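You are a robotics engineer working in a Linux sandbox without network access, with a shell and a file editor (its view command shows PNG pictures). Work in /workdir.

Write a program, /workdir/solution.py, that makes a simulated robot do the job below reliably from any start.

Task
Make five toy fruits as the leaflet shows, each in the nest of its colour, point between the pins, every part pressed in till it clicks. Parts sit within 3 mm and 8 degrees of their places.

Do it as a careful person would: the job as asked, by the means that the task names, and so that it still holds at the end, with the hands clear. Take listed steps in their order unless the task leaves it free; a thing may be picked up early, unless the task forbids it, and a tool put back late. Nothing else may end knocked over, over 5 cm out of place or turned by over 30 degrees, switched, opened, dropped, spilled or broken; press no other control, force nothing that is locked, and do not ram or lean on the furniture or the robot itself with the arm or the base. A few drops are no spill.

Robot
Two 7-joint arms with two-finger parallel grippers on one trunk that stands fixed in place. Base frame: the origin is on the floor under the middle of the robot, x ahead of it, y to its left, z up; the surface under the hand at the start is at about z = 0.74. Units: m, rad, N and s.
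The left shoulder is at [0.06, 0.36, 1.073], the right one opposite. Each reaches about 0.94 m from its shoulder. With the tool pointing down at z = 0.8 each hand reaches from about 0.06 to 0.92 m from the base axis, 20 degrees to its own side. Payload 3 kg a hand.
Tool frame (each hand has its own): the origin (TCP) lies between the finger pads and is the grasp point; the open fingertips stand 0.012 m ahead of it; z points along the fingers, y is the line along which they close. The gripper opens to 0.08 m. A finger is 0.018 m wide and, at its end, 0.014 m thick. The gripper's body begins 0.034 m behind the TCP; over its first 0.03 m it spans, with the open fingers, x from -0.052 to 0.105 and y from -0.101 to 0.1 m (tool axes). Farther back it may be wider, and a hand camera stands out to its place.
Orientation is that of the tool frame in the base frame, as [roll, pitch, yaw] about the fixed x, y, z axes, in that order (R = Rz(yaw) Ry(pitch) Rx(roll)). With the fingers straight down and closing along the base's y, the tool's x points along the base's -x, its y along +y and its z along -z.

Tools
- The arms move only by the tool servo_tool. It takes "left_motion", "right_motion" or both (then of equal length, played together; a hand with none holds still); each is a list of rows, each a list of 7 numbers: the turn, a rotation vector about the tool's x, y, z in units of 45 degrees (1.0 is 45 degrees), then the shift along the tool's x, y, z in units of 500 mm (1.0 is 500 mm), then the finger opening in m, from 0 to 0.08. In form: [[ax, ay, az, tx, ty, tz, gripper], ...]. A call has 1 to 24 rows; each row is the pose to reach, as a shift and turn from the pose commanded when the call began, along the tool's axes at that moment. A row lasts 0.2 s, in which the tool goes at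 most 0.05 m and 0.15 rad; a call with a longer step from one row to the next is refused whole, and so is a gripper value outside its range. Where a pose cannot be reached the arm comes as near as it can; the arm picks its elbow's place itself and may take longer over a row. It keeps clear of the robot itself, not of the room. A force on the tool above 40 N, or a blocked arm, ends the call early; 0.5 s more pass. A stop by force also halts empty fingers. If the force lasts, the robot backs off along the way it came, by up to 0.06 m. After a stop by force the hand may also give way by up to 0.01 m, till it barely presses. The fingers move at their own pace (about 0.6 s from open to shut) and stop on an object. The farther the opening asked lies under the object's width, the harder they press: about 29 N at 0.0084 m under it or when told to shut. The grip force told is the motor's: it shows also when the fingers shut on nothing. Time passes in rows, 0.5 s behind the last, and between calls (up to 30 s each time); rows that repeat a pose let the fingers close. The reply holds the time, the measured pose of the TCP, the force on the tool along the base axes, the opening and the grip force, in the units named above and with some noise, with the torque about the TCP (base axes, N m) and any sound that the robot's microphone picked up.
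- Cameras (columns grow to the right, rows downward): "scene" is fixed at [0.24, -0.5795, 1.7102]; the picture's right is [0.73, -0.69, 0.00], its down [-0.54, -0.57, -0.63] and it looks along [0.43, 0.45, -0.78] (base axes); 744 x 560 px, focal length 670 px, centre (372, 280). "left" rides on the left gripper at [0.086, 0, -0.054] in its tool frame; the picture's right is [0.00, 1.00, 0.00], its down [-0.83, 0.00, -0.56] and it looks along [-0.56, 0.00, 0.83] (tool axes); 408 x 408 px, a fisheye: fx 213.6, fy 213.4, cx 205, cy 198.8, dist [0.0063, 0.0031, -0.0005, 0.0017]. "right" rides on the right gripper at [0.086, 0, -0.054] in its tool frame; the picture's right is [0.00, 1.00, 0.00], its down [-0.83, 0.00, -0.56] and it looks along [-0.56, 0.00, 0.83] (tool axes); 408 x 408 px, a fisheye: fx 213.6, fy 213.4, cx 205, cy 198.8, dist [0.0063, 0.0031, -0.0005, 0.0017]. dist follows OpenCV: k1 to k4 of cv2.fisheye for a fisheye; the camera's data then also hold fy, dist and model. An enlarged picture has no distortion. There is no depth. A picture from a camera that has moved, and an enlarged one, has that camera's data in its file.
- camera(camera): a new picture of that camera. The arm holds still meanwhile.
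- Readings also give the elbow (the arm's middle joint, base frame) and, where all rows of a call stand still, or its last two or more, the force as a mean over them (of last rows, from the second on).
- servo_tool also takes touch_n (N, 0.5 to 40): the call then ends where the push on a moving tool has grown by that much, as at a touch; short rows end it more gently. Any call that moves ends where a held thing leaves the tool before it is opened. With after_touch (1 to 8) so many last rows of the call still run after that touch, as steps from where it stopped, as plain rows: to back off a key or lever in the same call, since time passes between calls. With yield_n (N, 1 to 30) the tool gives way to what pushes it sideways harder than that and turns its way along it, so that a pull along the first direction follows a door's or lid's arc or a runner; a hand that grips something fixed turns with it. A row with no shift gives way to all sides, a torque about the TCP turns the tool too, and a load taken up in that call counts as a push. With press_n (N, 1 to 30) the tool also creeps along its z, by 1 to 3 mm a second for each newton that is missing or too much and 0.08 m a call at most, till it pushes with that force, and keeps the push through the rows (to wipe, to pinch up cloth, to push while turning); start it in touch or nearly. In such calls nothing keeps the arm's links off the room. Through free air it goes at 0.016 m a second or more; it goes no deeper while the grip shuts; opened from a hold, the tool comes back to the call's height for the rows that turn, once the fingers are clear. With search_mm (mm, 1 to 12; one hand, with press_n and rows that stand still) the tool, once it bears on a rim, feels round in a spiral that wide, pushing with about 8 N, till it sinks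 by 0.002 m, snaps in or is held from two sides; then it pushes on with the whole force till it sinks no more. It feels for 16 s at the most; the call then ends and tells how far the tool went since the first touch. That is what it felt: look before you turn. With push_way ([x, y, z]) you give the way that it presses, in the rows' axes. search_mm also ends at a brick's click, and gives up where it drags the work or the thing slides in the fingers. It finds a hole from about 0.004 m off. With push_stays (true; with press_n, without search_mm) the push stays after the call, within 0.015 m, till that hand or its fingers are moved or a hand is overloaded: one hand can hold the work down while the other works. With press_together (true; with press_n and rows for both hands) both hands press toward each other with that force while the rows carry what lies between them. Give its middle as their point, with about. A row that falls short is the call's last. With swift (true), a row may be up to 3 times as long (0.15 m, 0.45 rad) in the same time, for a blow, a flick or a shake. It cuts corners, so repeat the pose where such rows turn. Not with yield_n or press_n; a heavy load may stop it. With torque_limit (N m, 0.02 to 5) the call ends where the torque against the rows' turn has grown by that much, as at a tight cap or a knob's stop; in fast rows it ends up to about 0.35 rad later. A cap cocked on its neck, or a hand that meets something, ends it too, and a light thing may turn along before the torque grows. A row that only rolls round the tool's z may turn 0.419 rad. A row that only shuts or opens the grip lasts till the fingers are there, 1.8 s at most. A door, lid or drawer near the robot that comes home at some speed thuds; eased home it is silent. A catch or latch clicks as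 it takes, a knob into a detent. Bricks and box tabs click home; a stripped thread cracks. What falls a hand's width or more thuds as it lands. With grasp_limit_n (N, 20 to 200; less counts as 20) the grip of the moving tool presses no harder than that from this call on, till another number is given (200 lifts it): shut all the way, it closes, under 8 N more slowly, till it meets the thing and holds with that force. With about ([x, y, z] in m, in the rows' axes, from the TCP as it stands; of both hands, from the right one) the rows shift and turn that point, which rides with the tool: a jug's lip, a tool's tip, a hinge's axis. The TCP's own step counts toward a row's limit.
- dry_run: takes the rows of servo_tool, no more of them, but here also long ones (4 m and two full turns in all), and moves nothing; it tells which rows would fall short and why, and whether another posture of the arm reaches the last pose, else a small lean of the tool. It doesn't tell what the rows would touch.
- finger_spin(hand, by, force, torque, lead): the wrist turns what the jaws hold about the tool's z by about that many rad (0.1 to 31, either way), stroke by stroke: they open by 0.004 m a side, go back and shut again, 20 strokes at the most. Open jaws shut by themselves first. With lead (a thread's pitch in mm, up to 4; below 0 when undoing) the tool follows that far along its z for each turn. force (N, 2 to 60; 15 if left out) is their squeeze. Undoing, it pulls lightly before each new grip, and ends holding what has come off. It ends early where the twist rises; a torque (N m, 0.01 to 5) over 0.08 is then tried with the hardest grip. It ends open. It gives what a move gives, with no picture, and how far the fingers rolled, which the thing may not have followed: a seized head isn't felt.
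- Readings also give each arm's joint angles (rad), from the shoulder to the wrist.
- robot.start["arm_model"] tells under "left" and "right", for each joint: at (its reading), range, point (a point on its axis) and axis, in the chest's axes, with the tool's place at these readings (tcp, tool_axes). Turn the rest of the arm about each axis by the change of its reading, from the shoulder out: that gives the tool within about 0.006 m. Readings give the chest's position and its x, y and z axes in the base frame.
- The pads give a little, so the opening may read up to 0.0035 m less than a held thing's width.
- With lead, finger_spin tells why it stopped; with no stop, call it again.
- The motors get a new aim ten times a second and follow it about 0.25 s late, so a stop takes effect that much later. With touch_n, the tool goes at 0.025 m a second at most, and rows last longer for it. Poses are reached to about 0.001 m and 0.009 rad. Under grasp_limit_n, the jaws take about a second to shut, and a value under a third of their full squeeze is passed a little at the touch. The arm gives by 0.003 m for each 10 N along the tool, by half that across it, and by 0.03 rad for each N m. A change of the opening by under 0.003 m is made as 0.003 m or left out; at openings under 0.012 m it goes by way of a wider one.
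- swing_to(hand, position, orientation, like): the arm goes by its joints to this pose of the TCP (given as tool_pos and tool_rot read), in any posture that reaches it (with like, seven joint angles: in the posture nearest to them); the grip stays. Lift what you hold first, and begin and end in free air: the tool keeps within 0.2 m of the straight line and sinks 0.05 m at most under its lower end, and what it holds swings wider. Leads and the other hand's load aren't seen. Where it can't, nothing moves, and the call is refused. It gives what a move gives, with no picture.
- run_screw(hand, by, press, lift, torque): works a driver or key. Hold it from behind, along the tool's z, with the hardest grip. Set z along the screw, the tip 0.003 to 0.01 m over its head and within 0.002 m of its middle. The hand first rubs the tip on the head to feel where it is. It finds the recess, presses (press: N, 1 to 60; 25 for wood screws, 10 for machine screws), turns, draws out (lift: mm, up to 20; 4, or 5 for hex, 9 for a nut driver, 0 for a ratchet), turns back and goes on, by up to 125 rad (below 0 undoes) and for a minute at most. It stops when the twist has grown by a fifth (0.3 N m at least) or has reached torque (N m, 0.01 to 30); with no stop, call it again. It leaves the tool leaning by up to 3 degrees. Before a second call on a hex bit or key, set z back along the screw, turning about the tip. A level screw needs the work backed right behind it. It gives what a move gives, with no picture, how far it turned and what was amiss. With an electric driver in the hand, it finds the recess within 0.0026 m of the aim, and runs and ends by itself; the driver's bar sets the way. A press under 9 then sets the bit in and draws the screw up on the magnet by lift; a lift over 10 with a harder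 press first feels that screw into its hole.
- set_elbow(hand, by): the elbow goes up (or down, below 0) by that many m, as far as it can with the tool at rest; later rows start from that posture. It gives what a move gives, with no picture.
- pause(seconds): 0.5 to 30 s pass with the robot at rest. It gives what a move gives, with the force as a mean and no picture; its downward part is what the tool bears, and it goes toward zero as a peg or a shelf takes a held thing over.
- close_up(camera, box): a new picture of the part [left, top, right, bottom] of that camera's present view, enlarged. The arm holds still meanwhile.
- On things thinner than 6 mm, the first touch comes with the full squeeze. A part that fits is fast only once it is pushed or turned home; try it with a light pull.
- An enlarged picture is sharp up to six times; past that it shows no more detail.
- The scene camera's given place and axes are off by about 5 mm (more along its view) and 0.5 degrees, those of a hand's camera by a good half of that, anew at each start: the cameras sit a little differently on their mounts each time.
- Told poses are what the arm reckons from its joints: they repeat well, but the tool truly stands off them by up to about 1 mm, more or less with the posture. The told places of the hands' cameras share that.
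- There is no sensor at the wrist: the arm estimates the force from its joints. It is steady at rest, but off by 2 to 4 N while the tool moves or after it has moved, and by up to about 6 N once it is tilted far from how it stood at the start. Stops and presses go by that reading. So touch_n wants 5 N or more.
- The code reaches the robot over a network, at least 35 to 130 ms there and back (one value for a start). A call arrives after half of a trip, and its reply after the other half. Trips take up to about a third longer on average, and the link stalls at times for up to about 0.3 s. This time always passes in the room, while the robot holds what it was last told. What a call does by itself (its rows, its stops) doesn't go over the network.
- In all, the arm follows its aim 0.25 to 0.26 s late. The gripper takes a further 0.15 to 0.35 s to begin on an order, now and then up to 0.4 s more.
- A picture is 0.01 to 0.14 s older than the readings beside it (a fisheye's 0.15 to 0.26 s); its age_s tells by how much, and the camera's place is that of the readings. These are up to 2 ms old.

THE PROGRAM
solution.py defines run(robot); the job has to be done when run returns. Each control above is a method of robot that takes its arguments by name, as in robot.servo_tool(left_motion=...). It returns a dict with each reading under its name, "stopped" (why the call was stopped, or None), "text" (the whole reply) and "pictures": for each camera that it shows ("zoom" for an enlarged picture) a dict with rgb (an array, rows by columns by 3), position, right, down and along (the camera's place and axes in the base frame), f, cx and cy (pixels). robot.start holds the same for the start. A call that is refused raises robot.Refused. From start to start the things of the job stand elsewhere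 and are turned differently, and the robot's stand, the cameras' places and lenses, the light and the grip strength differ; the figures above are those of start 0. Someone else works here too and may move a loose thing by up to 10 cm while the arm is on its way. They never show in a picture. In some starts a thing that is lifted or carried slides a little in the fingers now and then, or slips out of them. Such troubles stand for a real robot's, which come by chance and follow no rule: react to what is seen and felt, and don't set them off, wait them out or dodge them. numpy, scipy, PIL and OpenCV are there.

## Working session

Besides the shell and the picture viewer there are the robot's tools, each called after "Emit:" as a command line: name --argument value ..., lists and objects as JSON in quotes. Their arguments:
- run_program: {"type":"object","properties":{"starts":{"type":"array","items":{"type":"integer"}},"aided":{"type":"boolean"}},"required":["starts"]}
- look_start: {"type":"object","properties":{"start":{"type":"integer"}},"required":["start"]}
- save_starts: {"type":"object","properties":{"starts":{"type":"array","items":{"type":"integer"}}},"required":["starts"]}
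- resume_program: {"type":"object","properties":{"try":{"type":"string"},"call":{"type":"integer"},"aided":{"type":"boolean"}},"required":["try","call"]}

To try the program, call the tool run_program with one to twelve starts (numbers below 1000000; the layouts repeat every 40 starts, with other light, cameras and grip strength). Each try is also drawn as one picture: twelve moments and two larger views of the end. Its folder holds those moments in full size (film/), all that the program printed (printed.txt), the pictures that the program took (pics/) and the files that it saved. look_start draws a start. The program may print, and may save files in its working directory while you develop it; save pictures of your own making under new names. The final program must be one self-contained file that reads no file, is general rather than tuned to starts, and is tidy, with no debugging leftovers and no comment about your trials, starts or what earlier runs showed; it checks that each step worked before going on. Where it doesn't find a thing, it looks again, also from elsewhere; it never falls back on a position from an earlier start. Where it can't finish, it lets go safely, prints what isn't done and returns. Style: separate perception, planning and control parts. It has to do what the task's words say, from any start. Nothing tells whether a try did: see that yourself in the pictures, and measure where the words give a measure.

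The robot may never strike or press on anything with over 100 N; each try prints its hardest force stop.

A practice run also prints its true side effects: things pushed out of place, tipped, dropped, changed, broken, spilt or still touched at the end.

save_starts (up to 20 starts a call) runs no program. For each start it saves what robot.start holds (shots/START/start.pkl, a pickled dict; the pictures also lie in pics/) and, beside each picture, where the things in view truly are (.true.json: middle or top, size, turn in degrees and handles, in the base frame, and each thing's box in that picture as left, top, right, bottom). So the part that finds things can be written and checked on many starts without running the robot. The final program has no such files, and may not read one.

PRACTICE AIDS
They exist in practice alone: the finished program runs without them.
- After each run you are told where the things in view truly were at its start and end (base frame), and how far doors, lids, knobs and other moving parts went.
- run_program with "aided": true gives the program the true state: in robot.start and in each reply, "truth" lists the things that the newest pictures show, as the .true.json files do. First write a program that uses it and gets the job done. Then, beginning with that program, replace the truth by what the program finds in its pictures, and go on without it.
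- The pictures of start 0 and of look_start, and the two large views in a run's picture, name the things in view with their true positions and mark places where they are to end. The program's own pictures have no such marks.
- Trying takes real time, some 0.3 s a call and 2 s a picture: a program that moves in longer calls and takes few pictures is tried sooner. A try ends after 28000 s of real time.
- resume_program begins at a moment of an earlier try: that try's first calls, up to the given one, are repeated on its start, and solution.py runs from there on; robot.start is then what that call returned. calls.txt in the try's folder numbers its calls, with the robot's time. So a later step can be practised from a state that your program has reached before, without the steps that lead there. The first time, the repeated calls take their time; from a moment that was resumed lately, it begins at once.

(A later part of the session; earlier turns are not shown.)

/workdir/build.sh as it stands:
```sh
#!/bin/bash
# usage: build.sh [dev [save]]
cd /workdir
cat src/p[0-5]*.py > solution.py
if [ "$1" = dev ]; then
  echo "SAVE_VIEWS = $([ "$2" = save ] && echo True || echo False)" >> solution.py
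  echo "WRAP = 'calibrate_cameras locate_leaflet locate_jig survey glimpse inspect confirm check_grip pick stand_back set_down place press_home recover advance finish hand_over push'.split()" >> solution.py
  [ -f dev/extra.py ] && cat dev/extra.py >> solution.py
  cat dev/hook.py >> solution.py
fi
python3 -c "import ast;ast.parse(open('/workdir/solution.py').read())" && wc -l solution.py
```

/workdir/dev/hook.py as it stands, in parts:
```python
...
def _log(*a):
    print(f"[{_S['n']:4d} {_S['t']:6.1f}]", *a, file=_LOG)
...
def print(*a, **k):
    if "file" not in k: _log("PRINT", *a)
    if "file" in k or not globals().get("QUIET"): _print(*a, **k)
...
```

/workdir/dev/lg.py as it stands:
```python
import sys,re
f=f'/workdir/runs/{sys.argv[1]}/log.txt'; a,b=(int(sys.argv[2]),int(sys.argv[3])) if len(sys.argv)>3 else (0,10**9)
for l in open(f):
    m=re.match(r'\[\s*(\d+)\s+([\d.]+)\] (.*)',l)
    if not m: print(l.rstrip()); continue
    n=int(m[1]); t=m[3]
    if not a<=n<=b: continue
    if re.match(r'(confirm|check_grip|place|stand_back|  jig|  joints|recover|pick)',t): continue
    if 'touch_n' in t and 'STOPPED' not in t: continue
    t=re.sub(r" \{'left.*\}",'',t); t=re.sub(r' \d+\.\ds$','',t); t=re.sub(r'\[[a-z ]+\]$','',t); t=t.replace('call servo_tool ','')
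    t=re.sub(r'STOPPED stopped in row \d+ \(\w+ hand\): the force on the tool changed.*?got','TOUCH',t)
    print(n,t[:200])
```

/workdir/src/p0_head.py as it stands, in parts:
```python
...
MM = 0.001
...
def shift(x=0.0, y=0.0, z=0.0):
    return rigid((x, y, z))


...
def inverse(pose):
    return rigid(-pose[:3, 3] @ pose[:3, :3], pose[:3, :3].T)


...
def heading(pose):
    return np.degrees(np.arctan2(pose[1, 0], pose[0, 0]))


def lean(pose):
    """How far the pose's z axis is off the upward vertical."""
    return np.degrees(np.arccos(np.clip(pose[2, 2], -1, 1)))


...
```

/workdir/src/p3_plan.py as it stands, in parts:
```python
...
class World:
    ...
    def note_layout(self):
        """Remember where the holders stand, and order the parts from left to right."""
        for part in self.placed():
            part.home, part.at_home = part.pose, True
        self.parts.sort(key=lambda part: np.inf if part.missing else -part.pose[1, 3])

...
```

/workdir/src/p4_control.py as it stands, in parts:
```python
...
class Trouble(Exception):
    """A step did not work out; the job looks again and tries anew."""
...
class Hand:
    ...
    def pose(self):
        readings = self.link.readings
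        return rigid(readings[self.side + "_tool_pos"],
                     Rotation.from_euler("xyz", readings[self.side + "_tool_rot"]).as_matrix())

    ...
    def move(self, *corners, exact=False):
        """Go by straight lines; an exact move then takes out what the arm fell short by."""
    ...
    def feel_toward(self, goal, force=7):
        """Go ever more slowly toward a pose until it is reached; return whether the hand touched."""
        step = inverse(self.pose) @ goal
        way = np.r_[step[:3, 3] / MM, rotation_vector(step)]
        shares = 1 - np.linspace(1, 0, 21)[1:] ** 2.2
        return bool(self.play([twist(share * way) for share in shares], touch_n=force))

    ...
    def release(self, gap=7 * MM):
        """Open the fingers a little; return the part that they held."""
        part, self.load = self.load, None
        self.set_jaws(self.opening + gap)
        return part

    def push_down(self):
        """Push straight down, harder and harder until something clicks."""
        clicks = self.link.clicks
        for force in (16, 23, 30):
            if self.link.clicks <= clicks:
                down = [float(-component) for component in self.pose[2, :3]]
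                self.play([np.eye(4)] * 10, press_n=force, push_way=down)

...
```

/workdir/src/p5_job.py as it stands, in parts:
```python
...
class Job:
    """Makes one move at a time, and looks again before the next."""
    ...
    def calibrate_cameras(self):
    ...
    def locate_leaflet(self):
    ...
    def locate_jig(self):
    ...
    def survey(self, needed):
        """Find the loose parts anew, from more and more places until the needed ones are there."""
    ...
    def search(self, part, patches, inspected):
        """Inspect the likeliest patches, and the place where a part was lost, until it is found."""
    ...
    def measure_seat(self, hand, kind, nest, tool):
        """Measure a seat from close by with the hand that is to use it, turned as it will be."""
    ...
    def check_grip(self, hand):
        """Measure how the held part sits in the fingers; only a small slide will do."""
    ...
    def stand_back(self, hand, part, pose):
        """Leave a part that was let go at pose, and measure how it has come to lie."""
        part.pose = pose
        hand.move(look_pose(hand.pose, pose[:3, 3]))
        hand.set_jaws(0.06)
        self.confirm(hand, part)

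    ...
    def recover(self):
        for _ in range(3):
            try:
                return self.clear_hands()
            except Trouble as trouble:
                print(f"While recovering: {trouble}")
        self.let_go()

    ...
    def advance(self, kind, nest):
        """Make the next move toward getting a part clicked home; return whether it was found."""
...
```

```bash
cd /workdir && for r in 135 138 217; do echo == $r; grep -E "PLAN|heard|Trouble" runs/080_start$r/log.txt | sed -E 's/call servo_tool.*heard: ([a-z]+).*/\1/' | cut -c1-150; done; python3 dev/lg.py 080_start215 205 233 | grep -v joints | cut -c1-200
```

```text
== 135
[  58   51.9] PLAN orange back shell at (743.9,172.5,759.0) h-5.4 l0.7: left DEEP_HOLD az0 p0  -> seat cost 1 risk 1 0.6s
[  81   91.9] PLAN orange back shell at (674.9,-59.3,770.3) h-4.0 l0.5: left DEEP_HOLD az0 p0  -> seat cost 0 risk 0 0.8s
[ 113  140.7]    snap
[ 115  143.4] PLAN sprig at (822.2,-97.1,754.6) h-1.5 l5.3: right LEAF_HOLD az0 p0  -> seat cost 43 risk 39 0.2s
[ 152  205.5]    snap
[ 154  208.3] PLAN orange face shell at (616.5,-461.0,760.5) h-1.7 l1.0: right TIP_HOLD az0 p0  -> seat cost 1 risk 1 0.9s
[ 190  263.6]    snap
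[ 192  266.3] PLAN yellow back shell at (813.1,56.8,758.3) h-45.0 l0.5: left DEEP_HOLD az0 p-15  -> seat cost 22 risk 6 0.4s
[ 220  315.1] PLAN yellow back shell at (675.0,-121.0,770.2) h26.7 l0.4: left DEEP_HOLD az0 p0  -> seat cost 0 risk 0 0.8s
[ 250  364.6]    snap
[ 252  367.3] PLAN red back shell at (717.7,114.7,758.7) h38.9 l1.1: right DEEP_HOLD az0 p-10  -> seat cost 17 risk 5 0.7s
[ 287  429.0]    snap
[ 289  431.6] PLAN purple back shell at (840.7,112.8,759.3) h130.3 l0.9: left DEEP_HOLD az0 p15 F -> table cost 61 risk 9 0.3s
[ 310  474.2] PLAN purple back shell at (530.0,16.4,755.3) h0.0 l0.1: right DEEP_HOLD az0 p0  -> seat cost 4 risk 0 1.0s
[ 339  528.6] PLAN purple back shell at (674.5,-245.8,770.7) h-17.2 l0.3: right DEEP_HOLD az0 p0  -> seat cost 0 risk 0 0.6s
[ 371  577.8]    snap
[ 373  580.5] PLAN green back shell at (779.0,114.1,759.3) h-89.9 l0.2: left DEEP_HOLD az0 p0  -> table cost 49 risk 0 0.5s
[ 391  618.2] PLAN green back shell at (530.5,15.8,755.3) h-0.1 l0.5: right DEEP_HOLD az0 p0  -> seat cost 5 risk 1 1.1s
[ 418  666.0] PLAN green back shell at (674.8,-307.5,771.2) h4.1 l0.5: right DEEP_HOLD az0 p0  -> seat cost 1 risk 1 0.6s
[ 440  699.6] PLAN green back shell at (674.8,-307.6,771.0) h-5.7 l0.5: right DEEP_HOLD az0 p0  -> seat cost 1 risk 1 0.6s
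[ 462  735.2] PLAN green back shell at (674.8,-307.9,771.1) h3.8 l0.5: right DEEP_HOLD az0 p0  -> seat cost 0 risk 0 0.5s
[ 484  769.0] PLAN green back shell at (674.8,-308.1,771.2) h-7.1 l0.4: right DEEP_HOLD az0 p0  -> seat cost 0 risk 0 0.5s
[ 508  805.2] PLAN green back shell at (674.3,-307.8,770.8) h18.3 l0.2: right DEEP_HOLD az0 p0  -> seat cost 0 risk 0 0.7s
[ 540  854.4]    snap
[ 542  857.0] PLAN sprig at (817.3,-158.2,757.3) h-12.4 l5.9: right LEAF_HOLD az0 p5  -> seat cost 13 risk 9 0.2s
[ 575  907.4]    snap
[ 577  910.1] PLAN sprig at (811.2,-220.8,757.5) h-3.1 l5.9: right LEAF_HOLD az0 p10  -> seat cost 10 risk 2 0.2s
[ 607  956.5]    snap
[ 609  959.2] PLAN sprig at (805.2,-282.7,758.2) h3.2 l6.3: right LEAF_HOLD az0 p10  -> seat cost 11 risk 3 0.3s
[ 640 1007.3]    snap
[ 642 1010.0] PLAN sprig at (799.9,-343.5,758.1) h-8.1 l5.6: right LEAF_HOLD az0 p10  -> seat cost 10 risk 2 0.2s
[ 655 1030.6] PRINT Trouble: the sprig has shifted in the fingers
[ 663 1045.8] PLAN sprig at (530.2,14.2,742.9) h-10.2 l5.8: right EDGE_HOLD az0 p-10  -> seat cost 36 risk 28 0.3s
[ 693 1094.8]    snap
[ 695 1097.5] PLAN yellow face shell at (687.6,-469.8,758.9) h53.5 l0.4: right TIP_HOLD az0 p0  -> seat cost 1 risk 1 0.8s
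[ 729 1152.1]    snap
[ 731 1155.0] PLAN red face shell at (555.9,-479.6,759.0) h27.2 l3.0: right TIP_HOLD az0 p0  -> seat cost 2 risk 2 0.8s
[ 756 1196.5] PLAN red face shell at (674.4,-184.1,772.1) h-5.5 l0.2: right TIP_HOLD az0 p0  -> seat cost 0 risk 0 1.0s
[ 786 1242.2]    snap
[ 788 1244.8] PLAN purple face shell at (588.2,-537.1,758.7) h-31.2 l1.4: right TIP_HOLD az0 p0  -> seat cost 2 risk 2 0.9s
[ 819 1295.5]    snap
[ 821 1298.2] PLAN green face shell at (649.3,-518.8,759.3) h32.8 l0.9: right TIP_HOLD az0 p0  -> seat cost 1 risk 1 0.8s
[ 853 1349.5]    snap
== 138
[  60   46.1] PLAN orange back shell at (490.9,227.8,760.5) h59.5 l1.3: left DEEP_HOLD az0 p0  -> seat cost 4 risk 4 1.1s
[  87   90.0] PLAN orange back shell at (625.0,89.9,771.2) h-3.9 l0.6: left DEEP_HOLD az0 p0  -> seat cost 1 risk 1 0.8s
[ 109  121.9] PLAN orange back shell at (624.9,89.6,771.4) h-5.1 l0.6: left DEEP_HOLD az0 p0  -> seat cost 0 risk 0 0.9s
[ 131  153.7] PLAN orange back shell at (624.7,89.6,771.2) h-9.6 l0.4: left DEEP_HOLD az0 p0  -> seat cost 0 risk 0 0.9s
[ 154  187.2] PLAN orange back shell at (625.2,90.0,771.3) h9.6 l0.6: left DEEP_HOLD az0 p0  -> seat cost 0 risk 0 0.8s
[ 178  221.9] PLAN orange back shell at (624.6,89.8,771.2) h-12.6 l0.3: left DEEP_HOLD az0 p0  -> seat cost 0 risk 0 0.8s
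[ 208  265.5]    snap
[ 210  268.0] PLAN sprig at (743.7,90.3,758.0) h3.8 l6.1: left LEAF_HOLD az0 p10  -> seat cost 10 risk 2 0.3s
[ 243  314.7]    snap
[ 245  317.2] PLAN orange face shell at (645.8,-312.0,760.5) h-51.1 l1.3: right TIP_HOLD az0 p0  -> seat cost 5 risk 1 1.0s
[ 278  365.7] PLAN orange face shell at (623.7,90.4,772.2) h-4.1 l0.3: right TIP_HOLD az0 p0  -> seat cost 0 risk 0 1.4s
[ 288  379.5]    snap
[ 290  382.1] PLAN yellow back shell at (625.6,243.4,760.8) h19.8 l0.8: left DEEP_HOLD az0 p0  -> seat cost 4 risk 0 0.7s
[ 326  438.0]    snap
[ 328  440.5] PLAN red back shell at (531.7,180.4,759.1) h103.7 l1.1: right DEEP_HOLD az0 p0  -> seat cost 6 risk 2 0.8s
[ 364  500.9]    snap
[ 366  503.5] PLAN purple back shell at (585.9,290.8,760.2) h-165.1 l0.9: left DEEP_HOLD az0 p0  -> seat cost 5 risk 1 0.7s
[ 404  567.2]    snap
[ 406  569.7] PLAN green back shell at (559.0,235.3,759.9) h-24.9 l0.9: left DEEP_HOLD az0 p0  -> seat cost 1 risk 1 0.8s
[ 428  607.2]    snap
[ 444  630.4] PLAN sprig at (745.6,28.9,758.2) h-7.0 l5.7: left LEAF_HOLD az0 p10  -> seat cost 10 risk 2 0.3s
[ 473  673.7]    snap
[ 475  676.4] PLAN sprig at (745.9,-34.5,757.9) h2.2 l5.9: right LEAF_HOLD az0 p10  -> seat cost 14 risk 2 0.3s
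[ 489  702.2] PRINT Trouble: the sprig slipped out of the fingers
[ 524  740.4] PLAN sprig at (725.5,-19.8,753.0) h-57.9 l44.7: left EXTRA az36.5 p15 F -> table cost 161 risk 59 2.6s
[ 584  845.8] PLAN sprig at (722.1,-9.9,747.3) h-45.5 l17.9: left EXTRA az36.5 p15  -> table cost 63 risk 15 0.5s
[ 599  880.6] PLAN sprig at (478.5,15.6,744.1) h-0.4 l3.9: left EDGE_HOLD az0 p-15  -> seat cost 23 risk 11 0.3s
[ 624  919.0] PLAN sprig at (604.8,-34.1,772.0) h4.7 l0.6: left LEAF_HOLD az0 p10  -> seat cost 12 risk 4 0.4s
[ 628  924.1] PLAN sprig at (604.6,-34.1,772.1) h3.8 l1.3: left LEAF_HOLD az0 p10  -> seat cost 12 risk 4 0.3s
[ 632  928.1] PLAN sprig at (604.5,-34.2,772.6) h3.7 l1.1: left LEAF_HOLD az0 p10  -> seat cost 12 risk 4 0.3s
[ 636  932.1] PLAN sprig at (604.6,-34.2,772.3) h3.8 l0.6: left LEAF_HOLD az0 p10  -> seat cost 12 risk 4 0.3s
[ 640  936.1] PLAN sprig at (604.6,-34.2,772.1) h3.9 l0.8: left LEAF_HOLD az0 p10  -> seat cost 12 risk 4 0.3s
[ 644  940.1] PLAN sprig at (604.2,-34.2,772.5) h4.2 l0.8: left LEAF_HOLD az0 p10  -> seat cost 13 risk 5 0.3s
[ 648  944.1] PLAN sprig at (745.0,-95.9,758.2) h8.3 l6.2: right LEAF_HOLD az0 p10  -> seat cost 29 risk 17 0.4s
[ 684  999.8]    snap
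[ 686 1002.3] PLAN sprig at (745.1,-156.5,758.2) h-2.8 l5.7: right LEAF_HOLD az0 p10  -> seat cost 10 risk 2 0.3s
[ 713 1043.9]    snap
[ 715 1046.4] PLAN yellow face shell at (685.8,-370.3,759.4) h3.6 l0.4: right TIP_HOLD az0 p0  -> seat cost 0 risk 0 0.9s
[ 746 1093.5]    snap
[ 748 1096.0] PLAN purple face shell at (570.2,-338.0,758.1) h-80.9 l1.3: right TIP_HOLD az12 p0  -> seat cost 7 risk 7 1.0s
[ 783 1148.2]    snap
[ 785 1150.7] PLAN green face shell at (624.2,-373.1,758.8) h-17.2 l1.3: right TIP_HOLD az0 p0  -> seat cost 2 risk 2 0.9s
[ 818 1201.0]    snap
[ 820 1203.5] PLAN sprig at (604.5,-33.9,772.2) h4.0 l0.5: right LEAF_HOLD az0 p10  -> seat cost 12 risk 4 0.3s
[ 853 1251.2]    snap
[ 855 1253.7] PLAN red face shell at (593.6,-276.6,758.9) h-21.5 l1.8: right TIP_HOLD az0 p0  -> seat cost 2 risk 2 1.1s
[ 868 1275.5] PRINT Trouble: the red face shell has shifted in the fingers
[ 875 1288.5] PLAN red face shell at (479.4,16.3,738.5) h-2.5 l1.3: right TIP_HOLD az0 p0  -> seat cost 21 risk 21 0.9s
[ 899 1323.9] PLAN red face shell at (624.3,-33.4,771.9) h6.5 l0.4: right TIP_HOLD az0 p0  -> seat cost 0 risk 0 1.4s
[ 923 1358.7] PLAN red face shell at (624.0,-33.1,772.4) h7.4 l0.5: right TIP_HOLD az0 p0  -> seat cost 0 risk 0 1.4s
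[ 954 1403.7]    snap
== 217
[  57   44.7] PLAN orange back shell at (679.1,71.9,760.3) h27.5 l0.4: left DEEP_HOLD az0 p0  -> seat cost 0 risk 0 0.9s
[  89   92.7]    snap
[  91   95.2] PLAN sprig at (780.3,-109.0,759.4) h4.0 l6.0: right LEAF_HOLD az0 p10  -> seat cost 23 risk 11 0.2s
[ 118  140.8] PLAN sprig at (604.5,-109.7,772.2) h-3.6 l0.3: right LEAF_HOLD az0 p10  -> seat cost 12 risk 4 0.4s
[ 148  183.4]    snap
[ 150  185.9] PLAN orange face shell at (553.1,-451.2,761.3) h-41.1 l1.0: right TIP_HOLD az0 p0  -> seat cost 1 risk 1 1.0s
[ 185  236.8]    snap
[ 187  239.3] PLAN yellow back shell at (802.9,13.8,760.8) h-12.2 l7.8: left DEEP_HOLD az0 p-15  -> seat cost 28 risk 12 0.7s
[ 217  287.8] PLAN yellow back shell at (625.1,-172.4,771.0) h-4.1 l0.4: left DEEP_HOLD az0 p0  -> seat cost 0 risk 0 0.8s
[ 237  318.3] PLAN yellow back shell at (624.8,-172.3,771.3) h5.7 l0.4: left DEEP_HOLD az0 p0  -> seat cost 0 risk 0 0.9s
[ 267  361.2]    snap
[ 269  363.7] PLAN red back shell at (688.5,9.8,759.2) h72.0 l1.5: right DEEP_HOLD az0 p0  -> seat cost 6 risk 2 0.9s
[ 306  424.7]    snap
[ 308  427.2] PLAN purple back shell at (793.0,74.7,760.1) h162.2 l0.7: right DEEP_HOLD az22 p30  -> seat cost 43 risk 19 0.5s
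[ 336  477.0] PLAN purple back shell at (624.7,-295.9,771.5) h-5.2 l0.8: right DEEP_HOLD az0 p0  -> seat cost 1 risk 1 0.7s
[ 366  521.7]    snap
[ 368  524.2] PLAN green back shell at (740.5,42.6,759.4) h-59.2 l0.9: right DEEP_HOLD az22 p-10  -> seat cost 22 risk 14 0.6s
[ 402  576.7]    snap
[ 404  579.2] PLAN sprig at (781.0,-168.5,758.2) h-6.5 l5.7: right LEAF_HOLD az0 p10  -> seat cost 10 risk 2 0.3s
[ 434  624.1]    snap
[ 436  626.6] PLAN sprig at (781.4,-231.9,758.1) h2.6 l5.9: right LEAF_HOLD az0 p10  -> seat cost 10 risk 2 0.2s
[ 461  663.2] PLAN sprig at (604.6,-233.7,772.3) h2.7 l1.2: right LEAF_HOLD az0 p10  -> seat cost 12 risk 4 0.3s
[ 483  695.0] PLAN sprig at (604.8,-233.5,772.1) h3.4 l0.6: right LEAF_HOLD az0 p10  -> seat cost 12 risk 4 0.3s
[ 504  725.1] PLAN sprig at (604.3,-233.0,772.4) h-5.1 l1.2: right LEAF_HOLD az0 p10  -> seat cost 12 risk 4 0.3s
[ 534  767.3]    snap
[ 536  769.8] PLAN sprig at (782.0,-294.6,758.1) h8.7 l6.3: right LEAF_HOLD az0 p10  -> seat cost 13 risk 5 0.3s
[ 568  815.8]    snap
[ 570  818.3] PLAN sprig at (782.2,-355.1,758.3) h-2.4 l5.6: right LEAF_HOLD az0 p10  -> seat cost 10 risk 2 0.3s
[ 603  866.5]    snap
[ 605  869.0] PLAN yellow face shell at (601.7,-502.5,759.4) h13.8 l0.2: right TIP_HOLD az0 p0  -> seat cost 0 risk 0 0.9s
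[ 638  917.9]    snap
[ 640  920.4] PLAN red face shell at (494.0,-426.5,758.9) h-12.2 l3.1: right TIP_HOLD az0 p0  -> seat cost 2 risk 2 1.0s
[ 671  966.9]    snap
[ 673  969.3] PLAN purple face shell at (482.6,-491.2,758.5) h-71.3 l0.3: right TIP_HOLD az0 p0  -> seat cost 1 risk 0 1.0s
[ 708 1022.1]    snap
[ 710 1024.6] PLAN green face shell at (540.8,-515.1,760.1) h-6.2 l0.6: right TIP_HOLD az0 p0  -> seat cost 1 risk 0 0.9s
[ 741 1071.6]    snap
205 advance back red
205 PLAN red back shell at (717.9,114.1,759.6) h39.4 l0.9: right DEEP_HOLD az0 p-10  -> seat cost 17 risk 5
211   find1 back red q0.98 (718.4,114.5,760.9) h40.3 l0.3 
212   find1 back green q0.82 (780.4,113.6,760.9) h-94.2 l2.8 
219   grip d[-0.9  0.3  5.8] r[  -0.5 -169.9   -0.2] 0.0333
222   find1 back red q0.94 (625.2,-185.0,812.5) h0.4 l0.1 
222   find1 back red q0.91 (623.0,-184.9,813.9) h-0.2 l2.4 
222   held q0.94 d[ 2.6 -0.5 -2.1] r[0. 0. 0.]
222   slide d[ 2.6 -0.5 -2.1] r[0. 0. 0.] 0.0333
232   find1 back red q0.47 (677.5,-185.0,769.0) h-27.7 l4.7 
232 advance back red
232 inspect red back shell 
```

```bash
cd /workdir && python3 dev/lg.py 080_start138 60 210 | grep -v -E "joints|advance" | cut -c1-170 | head -90
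```

```text
60   find1 back purple q0.81 (585.6,291.0,759.9) h-165.6 l1.3 
60 PLAN orange back shell at (490.9,227.8,760.5) h59.5 l1.3: left DEEP_HOLD az0 p0  -> seat cost 4 risk 4
63   find1 back orange q0.97 (490.9,227.4,760.6) h59.8 l0.3 
64   find1 back green q0.79 (559.1,235.9,759.3) h-25.2 l1.6 
65   find1 back red q0.90 (531.7,180.4,759.1) h103.7 l1.1 
72   grip d[0.2 0.1 6.2] r[ -0.  179.9  -0.5] 0.033
75   find1 back orange q0.98 (580.2,91.0,813.1) h0.2 l0.2 
75   find1 back orange q1.00 (580.1,91.0,813.2) h0.5 l0.2 
75   held q0.98 d[ 0.9 -0.  -0.6] r[-0.  0.  0.]
75   slide d[ 0.9 -0.  -0.6] r[-0.  0.  0.] 0.033
87   find1 back orange q0.99 (625.0,89.9,771.2) h-3.9 l0.6 
87 PLAN orange back shell at (625.0,89.9,771.2) h-3.9 l0.6: left DEEP_HOLD az0 p0  -> seat cost 1 risk 1
89   find1 back orange q0.99 (624.9,89.9,771.5) h-3.9 l0.7 
96   grip d[-0.   0.3  5.8] r[ -0.1 180.    0.1] 0.0332
99   find1 back orange q0.96 (580.7,90.3,813.7) h-0.0 l0.3 
99   find1 back orange q0.98 (580.5,90.4,813.8) h-0.2 l0.8 
99   held q0.96 d[ 0.7 -0.2 -0.6] r[-0.  0. -0.]
99   slide d[ 0.7 -0.2 -0.6] r[-0.  0. -0.] 0.0332
109   find1 back orange q0.98 (624.9,89.6,771.4) h-5.1 l0.6 
109 PLAN orange back shell at (624.9,89.6,771.4) h-5.1 l0.6: left DEEP_HOLD az0 p0  -> seat cost 0 risk 0
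111   find1 back orange q1.00 (624.8,89.7,771.5) h-5.3 l0.6 
118   grip d[ 0.6 -0.6  6.8] r[  -0.1 -180.     0.1] 0.033
121   find1 back orange q0.95 (580.1,90.4,812.3) h0.4 l0.4 
121   find1 back orange q0.98 (579.8,90.4,812.6) h0.2 l0.8 
121   held q0.95 d[ 0.9  0.6 -0.6] r[-0.  0. -0.]
121   slide d[ 0.9  0.6 -0.6] r[-0.  0. -0.] 0.033
131   find1 back orange q0.98 (624.7,89.6,771.2) h-9.6 l0.4 
131 PLAN orange back shell at (624.7,89.6,771.2) h-9.6 l0.4: left DEEP_HOLD az0 p0  -> seat cost 0 risk 0
133   find1 back orange q0.98 (624.5,89.4,771.4) h-9.9 l0.6 
139   grip d[0.1 0.5 6.4] r[   0.1 -179.8    0.1] 0.033
142   find1 back orange q0.95 (580.1,90.1,814.1) h0.2 l0.4 
142   find1 back orange q0.95 (580.2,90.2,814.0) h0.1 l0.7 
142   held q0.95 d[ 0.7 -0.4 -0.1] r[-0.  0. -0.]
142   slide d[ 0.7 -0.4 -0.1] r[-0.  0. -0.] 0.033
154   find1 back orange q0.98 (625.2,90.0,771.3) h9.6 l0.6 
154 PLAN orange back shell at (625.2,90.0,771.3) h9.6 l0.6: left DEEP_HOLD az0 p0  -> seat cost 0 risk 0
156   find1 back orange q0.97 (625.0,90.0,771.5) h9.7 l0.5 
163   grip d[ 0.  -0.   6.8] r[  -0.3 -179.9   -0.1] 0.033
166   find1 back orange q0.98 (580.2,89.6,813.7) h0.1 l0.4 
166   find1 back orange q0.95 (580.2,89.6,813.7) h-0.5 l0.3 
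166   held q0.98 d[ 0.4  0.  -0.4] r[-0.  0. -0.]
166   slide d[ 0.4  0.  -0.4] r[-0.  0. -0.] 0.033
178   find1 back orange q0.98 (624.6,89.8,771.2) h-12.6 l0.3 
178 PLAN orange back shell at (624.6,89.8,771.2) h-12.6 l0.3: left DEEP_HOLD az0 p0  -> seat cost 0 risk 0
180   find1 back orange q0.98 (624.4,89.6,771.5) h-12.7 l0.3 
185   grip d[ 0.2 -0.   6.6] r[ -0.4 179.9   0.4] 0.033
188   find1 back orange q0.96 (580.0,90.3,813.7) h-0.1 l0.5 
188   find1 back orange q0.96 (579.9,90.4,813.9) h-0.1 l0.8 
188   held q0.96 d[ 0.6  0.  -0.4] r[-0.  0. -0.]
188   slide d[ 0.6  0.  -0.4] r[-0.  0. -0.] 0.033
200   find1 back orange q0.98 (624.8,89.9,771.3) h-1.0 l0.6 
200 press_home orange back shell orange
202   find1 back orange q0.98 (625.0,89.8,771.3) h-1.1 l0.6 
208    {'press_n': 16}  ['heard: snap'] [-6.0, 4.3, 16.6] [0.6248, 0.0893, 0.783] 0.0176
210 PLAN sprig at (743.7,90.3,758.0) h3.8 l6.1: left LEAF_HOLD az0 p10  -> seat cost 10 risk 2
```

```bash
cd /workdir && cat > dev/plc.py <<'EOF'
"""placements: heading after release relative to the held heading"""
import re,glob,sys,collections
import numpy as np
R=collections.defaultdict(list)
for f in sorted(sum((glob.glob(f'/workdir/runs/{p}*/log.txt') for p in sys.argv[1:]),[])):
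    L=open(f).read().splitlines(); per=collections.defaultdict(list)
    for i,l in enumerate(L):
        if '] place ' not in l: continue
        j=i+1
        while j<len(L) and '] advance' not in L[j]: j+=1
        seg='\n'.join(L[i:j])
        if 'Trouble' in seg or 'stand_back' not in seg: continue
        m=re.search(r'stand_back.*?find1 (\w+) (\w+) q([\d.]+) \(([-\d.]+),([-\d.]+),([-\d.]+)\) h([-\d.]+) l([-\d.]+)',seg,re.S)
        g=re.findall(r'groove .* -> .* h([-\d.]+)',seg)
        if not m: continue
        h=float(g[-1]) if g else float(m[7])
        R[m[1]].append(h); per[m[1]].append(f"{h:.0f}{'s' if 'snap' in seg else ''}")
    print(f.split('/')[-2],*(f"{k}: "+' '.join(v)+' |' for k,v in per.items()))
for k,v in R.items():
    v=np.abs(v); print(k,len(v),'med',np.median(v),'>3.5',np.mean(v>3.5).round(2),'>5',np.mean(v>5).round(2),'>8',np.mean(v>8).round(2))
EOF
python3 dev/plc.py 066 067 080
```

```text
066_start120 back: 0 -29 -8 2 0 0s 8 -8 9 9 2 | sprig: 1 6 4 3 2 4 | face: -0 2 -0 0 3 |
066_start121 back: 1 1 -0 0s 4 -3 | sprig: 2 1 -3 -0 -3 | face: -0 4 -1 -1 4 -0 1 |
066_start122 back: -3 28 -1 -2 0 1 | sprig: -0 2 -2 -2 -0 | face: -1 -1 -3 4 0 0 |
066_start123 back: 1 -1 -1 4 -0 -1 | sprig: 2 -3 -1 -0 0 | face: -1 -4 -1 -0 4 -1 -2 |
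066_start124 back: 4 15 -0 0s 0 0s -1 | sprig: 0 -1 0 0 0 0 | face: -0 0 -5 0 -0 -0 |
066_start125 back: 0s 3 -1 0 6 0 | sprig: 0 2 0 -3 -0 | face: -0s 1 2 0 0 |
066_start126 back: 0 0s 0 -0 -0 | sprig: -0 1 -0 -0 2 | face: 1 -0 -1 0 -0 |
066_start127 back: -6 -5 -3 0 -0s 0s -0 | sprig: -1 -1 0 0 -0 | face: -2 -1 -1 1 -2 |
066_start128 back: -8 3 0 -4 -12 2 0 -0 0 | sprig: 4 1 1 1 1 | face: 2 -0 1 -0 -1 |
066_start129 back: 3 -22 -3 1 -2 2 | sprig: 1 -2 1 1 3 | face: -0 -1 0 -0 1 |
066_start130 back: -0 2 5 8 0s -6 12 -1 1 | sprig: 0 1 -1 -2 -0 | face: -0 1 -0 -1 -3 |
066_start131 back: -0 1 -0 14 3 1 | sprig: 2 -0 -2 2 1 | face: -1 0 -0 3 -1 |
067_start132 back: -8 -15 6 -1 1 -7 -1 -8 -7 -2 -2 | sprig: 5 0 2 0 -2 -1 | face: -0 2 -1 -1 -3 |
067_start133 back: -0 -11 3 -1 0s 5 1 | sprig: 3 -1 2 2 | face: 0 5 -1 0 0 |
067_start134 back: -3 1 -1 -3 0s | sprig: -0 2 0 1 1 | face: -6 2 -2 -1 -3 -1 0 |
067_start135 back: -3 11 2 -6 0 2 4 1 | sprig: -1 -3 -0 1 -1 2 | face: -2 -2 -0 -1 1 |
067_start136 back: -1 -0s 2 2 -0 | sprig: 1 -2 1 1 0 | face: 0 1 0 2 0 |
067_start137 back: 0s -10 -34 1 1 -5 -10 2 -5 -3 | sprig: 0 -3 0 2 2 3 -1 | face: 1 -0 -0 1 -6 -1 |
067_start138 back: -1 -4 4 4 1 10 2 -7 -12 6 -0s 1 | sprig: -0 1 1 1 0 | face: -2 -0 -2 2 -3 |
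067_start139 back: 0 0s -2 2 -2 | sprig: -0 -2 -0 1 -1 | face: 0 -1 1 1 -3 |
067_start160 back: 2 0 -1 -1s -0 | sprig: -1 -4 -5 -6 -15 -1 -3 -3 | face: 2 -1 -1 -1 5 -1 |
067_start163 back: 0 -8 -0s -1 -1 1 | sprig: -6 -2 -1 -5 -6 -3 -4 -3 -1 | face: 0 -2 -1 1 -4 |
067_start167 back: 16 -1s 0s -1 1s 3 | sprig: 1 -2 1 -0 -0 0 | face: -0 -3 -2 1 2 |
067_start171 back: 0 -5 -2 0 -0s 7 2 | sprig: 5 -1 -2 1 3 -1 3 | face: -0 -2 -0 0 -0 |
080_start135 back: -4 2 27 -1 1 -17 -4 4 -6 4 -7 18 -3 | sprig: 1 0 -0 -3 -1 | face: -2 -0 -6 0 -0 -2 |
080_start138 back: -4 -5 -10 10 -13 -1 0 -0 -1 0s | sprig: 1 2 5 -1 -0 -1 | face: -4 -0 -1 -3 6 7 -1 |
080_start210 back: 3 -1 -1 3 0s | sprig: 1 -1 -1 6 4 3 | face: 2 -1 -4 -2 1 0 |
080_start211 back: 2 -9 -5 -2 -0 -2 1 | sprig: 1 -2 0 -0 1 | face: 1 6 -1 -4 -1 0 -0 |
080_start212 back: 2 0 1 -0 0 | sprig: 2 1 0 -0 -1 | face: 1 -0 0 -1 -6 0 |
080_start213 back: 2 8 3 -3 -0s 12 2 | sprig: 2 2 -1 -0 3 | face: 1 2 -4 -2 -1 |
080_start214 back: 5 -0 26 -2 3 0 -8 6 -14 -3 0 | sprig: -0 -2 1 1 2 | face: 0 -1 1 1 2 |
080_start215 back: -3 2 -28 -0 -0s -2 | sprig: 1 2 3 0 -1 | face: -0 0 -0 0 -2 |
080_start216 back: -1 -7 -5 -0 0s 0 -0 | sprig: -0 0 0 -1 -1 | face: -1 -1 -1 -0 -1 |
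080_start217 back: 1 -4 6 0 -2 -5 1 -2 | sprig: -4 2 1 3 3 -5 -1 -3 -2 | face: 2 0 -2 -0 -2 |
080_start218 back: 1 7 -5 -1 14 -1 -0 7 0 -5 -4 | sprig: -1 -0 -4 -0 -3 | face: 0 -2 -1 -3 -6 -2 |
080_start219 back: 0s -1 2 2 -18 -2 | sprig: 0 -0 0 1 -0 | face: -2 -2 1 -3 0 -2 |
back 267 med 1.7 >3.5 0.31 >5 0.24 >8 0.13
sprig 201 med 1.1 >3.5 0.1 >5 0.05 >8 0.0
face 199 med 0.9 >3.5 0.11 >5 0.05 >8 0.0
```

```bash
cd /workdir && cat > dev/x_release.py <<'EOF'

# ---- experiment: ways to let go of a back shell in its nest ----
QUIET = True
VARIANTS = ['h1', 'h2', 'h0', 'press']
_V = {}
def _place(self, hand, nest):
    part = hand.load
    seat = self.measure_seat(hand, part.kind, nest, self.world.seat(part.kind, nest) @ inverse(hand.grip))
    self.check_grip(hand)
    tool = seat @ inverse(hand.grip)
    hand.move(shift(z=0.03) @ tool)
    if hand.feel_toward(shift(z=6 * MM) @ tool, force=8):
        raise Trouble(f"the {part} met something above its seat")
    v = _V['v']; clicks = self.link.clicks
    for height in (6 * MM, {'h1': 1, 'h2': 2.2, 'h0': -0.3, 'press': 2}[v] * MM):
        hand.move(shift(z=height) @ tool, exact=True)
    if v == 'press':
        hand.push_down()
    f = self.link.readings[hand.side + '_wrist_force']; z = (hand.pose[2, 3] - tool[2, 3]) / MM; held = self.link.clicks - clicks
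    self.stand_back(hand, hand.release(), seat)
    off = inverse(seat) @ part.pose
    _log('RESULT', v, f'h {heading(off):.1f} lean {lean(off):.1f} z {off[2,3]/MM:.1f} snap {held} {self.link.clicks - clicks} fz {f[2]:.1f} toolz {z:.1f} stray {part.stray}')
Job.place = _place
Job.ready = lambda self, part, nest: False
def run(robot):
    job = Job(robot); w = job.world
    job.calibrate_cameras(); job.locate_leaflet(); job.locate_jig(); job.survey(w.parts); w.note_layout()
    for k in range(29):
        _V['v'] = VARIANTS[k % len(VARIANTS)]
        try:
            job.advance('back', w.nests[0])
        except Trouble as t:
            print('Trouble:', t); job.recover()
        job.link.clicks = max(job.link.clicks, 0)
EOF
cp dev/x_release.py dev/extra.py && ./build.sh dev
```

```text
2135 solution.py
```

Emit:
run_program --starts '[138,135,214,218,132,137]' --aided true

```text
start 138: the program ran to its end; ended at 1073 s after 747 calls; force stops 0; side effects: none; picture: runs/081_start138/film.png
truly, at the start (base frame, m): orange back shell middle [0.493, 0.231, 0.752], turned -30.0 degrees; dark leaf sprig middle [0.745, 0.089, 0.758], turned -86.0 degrees; orange face shell middle [0.649, -0.315, 0.768], turned -141.0 degrees; yellow back shell middle [0.629, 0.245, 0.752], turned -70.0 degrees; dark leaf sprig middle [0.745, 0.029, 0.758], turned -97.0 degrees; yellow face shell middle [0.689, -0.371, 0.768], turned -86.0 degrees; red back shell middle [0.531, 0.183, 0.752], turned 15.0 degrees; dark leaf sprig middle [0.745, -0.034, 0.758], turned -88.0 degrees; red face shell middle [0.597, -0.279, 0.768], turned -111.0 degrees; purple back shell middle [0.583, 0.29, 0.752], turned 105.0 degrees; dark leaf sprig middle [0.745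, -0.097, 0.758], turned -82.0 degrees; purple face shell middle [0.571, -0.341, 0.768], turned -171.0 degrees; green back shell middle [0.562, 0.235, 0.752], turned -115.0 degrees; dark leaf sprig middle [0.745, -0.158, 0.758], turned -93.0 degrees; green face shell middle [0.627, -0.374, 0.768], turned -106.0 degrees; sprig rest middle [0.745, -0.034, 0.748], turned -90.0 degrees
truly, at the end (base frame, m): orange back shell middle [0.628, 0.091, 0.764], turned -81.0 degrees; dark leaf sprig middle [0.745, 0.089, 0.758], turned -86.0 degrees; orange face shell middle [0.649, -0.315, 0.768], turned -141.0 degrees; yellow back shell middle [0.629, 0.245, 0.752], turned -70.0 degrees; dark leaf sprig middle [0.745, 0.029, 0.758], turned -97.0 degrees; yellow face shell middle [0.689, -0.371, 0.768], turned -86.0 degrees; red back shell middle [0.531, 0.183, 0.752], turned 15.0 degrees; dark leaf sprig middle [0.745, -0.034, 0.758], turned -88.0 degrees; red face shell middle [0.597, -0.279, 0.768], turned -111.0 degrees; purple back shell middle [0.583, 0.29, 0.752], turned 105.0 degrees; dark leaf sprig middle [0.745, -0.097, 0.758], turned -82.0 degrees; purple face shell middle [0.571, -0.341, 0.768], turned -171.0 degrees; green back shell middle [0.562, 0.235, 0.752], turned -115.0 degrees; dark leaf sprig middle [0.745, -0.158, 0.758], turned -93.0 degrees; green face shell middle [0.627, -0.374, 0.768], turned -106.0 degrees; small steel tray middle [0.557, 0.235, 0.747], turned 35.0 degrees
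calls 747 time 1072.5 elbow -0.4059 47

start 135: the program ran to its end; ended at 1154 s after 742 calls; force stops 0; side effects: none; picture: runs/081_start135/film.png
truly, at the start (base frame, m): orange back shell middle [0.747, 0.171, 0.752], turned -95.0 degrees; dark leaf sprig middle [0.822, -0.098, 0.758], turned -91.0 degrees; orange face shell middle [0.621, -0.462, 0.768], turned -92.0 degrees; yellow back shell middle [0.817, 0.053, 0.752], turned -135.0 degrees; dark leaf sprig middle [0.816, -0.158, 0.758], turned -102.0 degrees; yellow face shell middle [0.69, -0.468, 0.768], turned -37.0 degrees; red back shell middle [0.72, 0.116, 0.752], turned -50.0 degrees; dark leaf sprig middle [0.811, -0.221, 0.758], turned -93.0 degrees; red face shell middle [0.559, -0.479, 0.768], turned -62.0 degrees; purple back shell middle [0.839, 0.114, 0.752], turned 40.0 degrees; dark leaf sprig middle [0.805, -0.283, 0.758], turned -87.0 degrees; purple face shell middle [0.591, -0.539, 0.768], turned -122.0 degrees; green back shell middle [0.779, 0.11, 0.752], turned 180.0 degrees; dark leaf sprig middle [0.799, -0.344, 0.758], turned -98.0 degrees; green face shell middle [0.652, -0.517, 0.768], turned -57.0 degrees; sprig rest middle [0.811, -0.221, 0.748], turned -95.0 degrees
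truly, at the end (base frame, m): orange back shell middle [0.679, -0.06, 0.764], turned -90.0 degrees; orange face shell middle [0.621, -0.462, 0.768], turned -92.0 degrees; yellow back shell middle [0.817, 0.053, 0.752], turned -135.0 degrees; dark leaf sprig middle [0.816, -0.158, 0.758], turned -102.0 degrees; yellow face shell middle [0.69, -0.468, 0.768], turned -37.0 degrees; red back shell middle [0.72, 0.116, 0.752], turned -50.0 degrees; dark leaf sprig middle [0.811, -0.221, 0.758], turned -93.0 degrees; red face shell middle [0.559, -0.479, 0.768], turned -62.0 degrees; purple back shell middle [0.839, 0.114, 0.752], turned 40.0 degrees; dark leaf sprig middle [0.805, -0.283, 0.758], turned -87.0 degrees; purple face shell middle [0.591, -0.539, 0.768], turned -122.0 degrees; green back shell middle [0.779, 0.11, 0.752], turned 180.0 degrees; dark leaf sprig middle [0.799, -0.344, 0.758], turned -98.0 degrees; green face shell middle [0.652, -0.517, 0.768], turned -57.0 degrees; small steel tray middle [0.778, 0.114, 0.747], turned -30.0 degrees; sprig rest middle [0.811, -0.221, 0.748], turned -95.0 degrees
calls 742 time 1153.3 elbow -0.401 48

start 214: the program ran to its end; ended at 1128 s after 809 calls; force stops 0; side effects: none; picture: runs/081_start214/film.png
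truly, at the start (base frame, m): orange back shell middle [0.624, 0.119, 0.752], turned -48.0 degrees; dark leaf sprig middle [0.894, -0.107, 0.758], turned -105.0 degrees; orange face shell middle [0.738, -0.489, 0.768], turned -137.0 degrees; yellow back shell middle [0.758, 0.092, 0.752], turned -88.0 degrees; dark leaf sprig middle [0.874, -0.164, 0.758], turned -116.0 degrees; yellow face shell middle [0.782, -0.542, 0.768], turned -82.0 degrees; red back shell middle [0.646, 0.063, 0.752], turned -3.0 degrees; dark leaf sprig middle [0.854, -0.224, 0.758], turned -107.0 degrees; red face shell middle [0.682, -0.457, 0.768], turned -107.0 degrees; purple back shell middle [0.728, 0.149, 0.752], turned 87.0 degrees; dark leaf sprig middle [0.834, -0.284, 0.758], turned -101.0 degrees; purple face shell middle [0.662, -0.521, 0.768], turned -167.0 degrees; green back shell middle [0.69, 0.102, 0.752], turned -133.0 degrees; dark leaf sprig middle [0.815, -0.341, 0.758], turned -112.0 degrees; green face shell middle [0.72, -0.55, 0.768], turned -102.0 degrees; small steel tray middle [0.686, 0.104, 0.747], turned 17.0 degrees
truly, at the end (base frame, m): orange back shell middle [0.728, -0.06, 0.764], turned -86.0 degrees; dark leaf sprig middle [0.894, -0.107, 0.758], turned -105.0 degrees; orange face shell middle [0.738, -0.489, 0.768], turned -137.0 degrees; yellow back shell middle [0.758, 0.092, 0.752], turned -88.0 degrees; dark leaf sprig middle [0.874, -0.164, 0.758], turned -116.0 degrees; yellow face shell middle [0.782, -0.542, 0.768], turned -82.0 degrees; red back shell middle [0.646, 0.063, 0.752], turned -3.0 degrees; dark leaf sprig middle [0.854, -0.224, 0.758], turned -107.0 degrees; red face shell middle [0.682, -0.457, 0.768], turned -107.0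 degrees; purple back shell middle [0.728, 0.149, 0.752], turned 87.0 degrees; dark leaf sprig middle [0.834, -0.284, 0.758], turned -101.0 degrees; purple face shell middle [0.662, -0.521, 0.768], turned -167.0 degrees; green back shell middle [0.69, 0.102, 0.752], turned -133.0 degrees; dark leaf sprig middle [0.815, -0.341, 0.758], turned -112.0 degrees; green face shell middle [0.72, -0.55, 0.768], turned -102.0 degrees; small steel tray middle [0.686, 0.104, 0.747], turned 17.0 degrees
calls 809 time 1128.3 elbow -0.398 46

start 218: the program ran to its end; ended at 1084 s after 739 calls; force stops 0; side effects: none; picture: runs/081_start218/film.png
truly, at the start (base frame, m): orange back shell middle [0.493, 0.231, 0.752], turned -30.0 degrees; dark leaf sprig middle [0.745, 0.089, 0.758], turned -86.0 degrees; orange face shell middle [0.649, -0.315, 0.768], turned -141.0 degrees; yellow back shell middle [0.629, 0.245, 0.752], turned -70.0 degrees; dark leaf sprig middle [0.745, 0.029, 0.758], turned -97.0 degrees; yellow face shell middle [0.689, -0.371, 0.768], turned -86.0 degrees; red back shell middle [0.531, 0.183, 0.752], turned 15.0 degrees; dark leaf sprig middle [0.745, -0.034, 0.758], turned -88.0 degrees; red face shell middle [0.597, -0.279, 0.768], turned -111.0 degrees; purple back shell middle [0.583, 0.29, 0.752], turned 105.0 degrees; dark leaf sprig middle [0.745, -0.097, 0.758], turned -82.0 degrees; purple face shell middle [0.571, -0.341, 0.768], turned -171.0 degrees; green back shell middle [0.562, 0.235, 0.752], turned -115.0 degrees; dark leaf sprig middle [0.745, -0.158, 0.758], turned -93.0 degrees; green face shell middle [0.627, -0.374, 0.768], turned -106.0 degrees; small steel tray middle [0.557, 0.235, 0.747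], turned 35.0 degrees
truly, at the end (base frame, m): orange back shell middle [0.628, 0.09, 0.762], turned -90.0 degrees; dark leaf sprig middle [0.745, 0.089, 0.758], turned -86.0 degrees; orange face shell middle [0.649, -0.315, 0.768], turned -141.0 degrees; yellow back shell middle [0.629, 0.245, 0.752], turned -70.0 degrees; dark leaf sprig middle [0.745, 0.029, 0.758], turned -97.0 degrees; yellow face shell middle [0.689, -0.371, 0.768], turned -86.0 degrees; red back shell middle [0.531, 0.183, 0.752], turned 15.0 degrees; dark leaf sprig middle [0.745, -0.034, 0.758], turned -88.0 degrees; red face shell middle [0.597, -0.279, 0.768], turned -111.0 degrees; purple back shell middle [0.583, 0.29, 0.752], turned 105.0 degrees; dark leaf sprig middle [0.745, -0.097, 0.758], turned -82.0 degrees; purple face shell middle [0.571, -0.341, 0.768], turned -171.0 degrees; green back shell middle [0.562, 0.235, 0.752], turned -115.0 degrees; dark leaf sprig middle [0.745, -0.158, 0.758], turned -93.0 degrees; green face shell middle [0.627, -0.374, 0.768], turned -106.0 degrees; small steel tray middle [0.557, 0.235, 0.747], turned 35.0 degrees
calls 739 time 1083.8 elbow -0.4242 49

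start 132: the program ran to its end; ended at 1157 s after 784 calls; force stops 0; side effects: none; picture: runs/081_start132/film.png
truly, at the start (base frame, m): orange back shell middle [0.716, 0.326, 0.752], turned -79.0 degrees; dark leaf sprig middle [0.813, 0.051, 0.758], turned -93.0 degrees; orange face shell middle [0.59, -0.334, 0.768], turned -89.0 degrees; yellow back shell middle [0.817, 0.233, 0.752], turned -119.0 degrees; dark leaf sprig middle [0.806, -0.009, 0.758], turned -104.0 degrees; yellow face shell middle [0.659, -0.337, 0.768], turned -34.0 degrees; red back shell middle [0.706, 0.266, 0.752], turned -34.0 degrees; dark leaf sprig middle [0.798, -0.071, 0.758], turned -95.0 degrees; red face shell middle [0.529, -0.354, 0.768], turned -59.0 degrees; purple back shell middle [0.821, 0.297, 0.752], turned 56.0 degrees; dark leaf sprig middle [0.791, -0.134, 0.758], turned -89.0 degrees; purple face shell middle [0.563, -0.412, 0.768], turned -119.0 degrees; green back shell middle [0.765, 0.277, 0.752], turned -164.0 degrees; dark leaf sprig middle [0.784, -0.194, 0.758], turned -100.0 degrees; green face shell middle [0.623, -0.388, 0.768], turned -54.0 degrees; small steel tray middle [0.762, 0.28, 0.747], turned -14.0 degrees
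truly, at the end (base frame, m): orange back shell middle [0.678, 0.091, 0.764], turned -81.0 degrees; dark leaf sprig middle [0.813, 0.051, 0.758], turned -93.0 degrees; orange face shell middle [0.59, -0.334, 0.768], turned -89.0 degrees; yellow back shell middle [0.817, 0.233, 0.752], turned -119.0 degrees; dark leaf sprig middle [0.806, -0.009, 0.758], turned -104.0 degrees; yellow face shell middle [0.659, -0.337, 0.768], turned -34.0 degrees; red back shell middle [0.706, 0.266, 0.752], turned -34.0 degrees; dark leaf sprig middle [0.798, -0.071, 0.758], turned -95.0 degrees; red face shell middle [0.529, -0.354, 0.768], turned -59.0 degrees; purple back shell middle [0.821, 0.297, 0.752], turned 56.0 degrees; dark leaf sprig middle [0.791, -0.134, 0.758], turned -89.0 degrees; purple face shell middle [0.563, -0.412, 0.768], turned -119.0 degrees; green back shell middle [0.765, 0.277, 0.752], turned -164.0 degrees; dark leaf sprig middle [0.784, -0.194, 0.758], turned -100.0 degrees; green face shell middle [0.623, -0.388, 0.768], turned -54.0 degrees; sprig rest middle [0.798, -0.071, 0.748], turned -97.0 degrees
calls 784 time 1157.1 elbow -0.4273 131

start 137: the program ran to its end; ended at 1086 s after 745 calls; force stops 0; side effects: none; picture: runs/081_start137/film.png
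truly, at the start (base frame, m): orange back shell middle [0.682, 0.073, 0.752], turned -62.0 degrees; dark leaf sprig middle [0.78, -0.108, 0.758], turned -86.0 degrees; orange face shell middle [0.555, -0.454, 0.768], turned -131.0 degrees; yellow back shell middle [0.805, 0.013, 0.752], turned -102.0 degrees; dark leaf sprig middle [0.781, -0.169, 0.758], turned -97.0 degrees; yellow face shell middle [0.605, -0.502, 0.768], turned -76.0 degrees; red back shell middle [0.689, 0.013, 0.752], turned -17.0 degrees; dark leaf sprig middle [0.781, -0.232, 0.758], turned -88.0 degrees; red face shell middle [0.497, -0.427, 0.768], turned -101.0 degrees; purple back shell middle [0.79, 0.076, 0.752], turned 73.0 degrees; dark leaf sprig middle [0.782, -0.295, 0.758], turned -82.0 degrees; purple face shell middle [0.483, -0.494, 0.768], turned -161.0 degrees; green back shell middle [0.742, 0.04, 0.752], turned -147.0 degrees; dark leaf sprig middle [0.782, -0.355, 0.758], turned -93.0 degrees; green face shell middle [0.544, -0.516, 0.768], turned -96.0 degrees; peg board middle [0.54, -0.479, 0.756], turned -111.0 degrees
truly, at the end (base frame, m): orange back shell middle [0.628, -0.11, 0.764], turned -95.0 degrees; dark leaf sprig middle [0.78, -0.108, 0.758], turned -86.0 degrees; orange face shell middle [0.555, -0.454, 0.768], turned -131.0 degrees; yellow back shell middle [0.805, 0.013, 0.752], turned -102.0 degrees; dark leaf sprig middle [0.781, -0.169, 0.758], turned -97.0 degrees; yellow face shell middle [0.605, -0.502, 0.768], turned -76.0 degrees; red back shell middle [0.689, 0.013, 0.752], turned -17.0 degrees; dark leaf sprig middle [0.781, -0.232, 0.758], turned -88.0 degrees; red face shell middle [0.497, -0.427, 0.768], turned -101.0 degrees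; purple back shell middle [0.79, 0.076, 0.752], turned 73.0 degrees; dark leaf sprig middle [0.782, -0.295, 0.758], turned -82.0 degrees; purple face shell middle [0.483, -0.494, 0.768], turned -161.0 degrees; green back shell middle [0.742, 0.04, 0.752], turned -147.0 degrees; dark leaf sprig middle [0.782, -0.355, 0.758], turned -93.0 degrees; green face shell middle [0.544, -0.516, 0.768], turned -96.0 degrees; small steel tray middle [0.739, 0.042, 0.747], turned 3.0 degrees
calls 745 time 1085.9 elbow -0.3938 48
```

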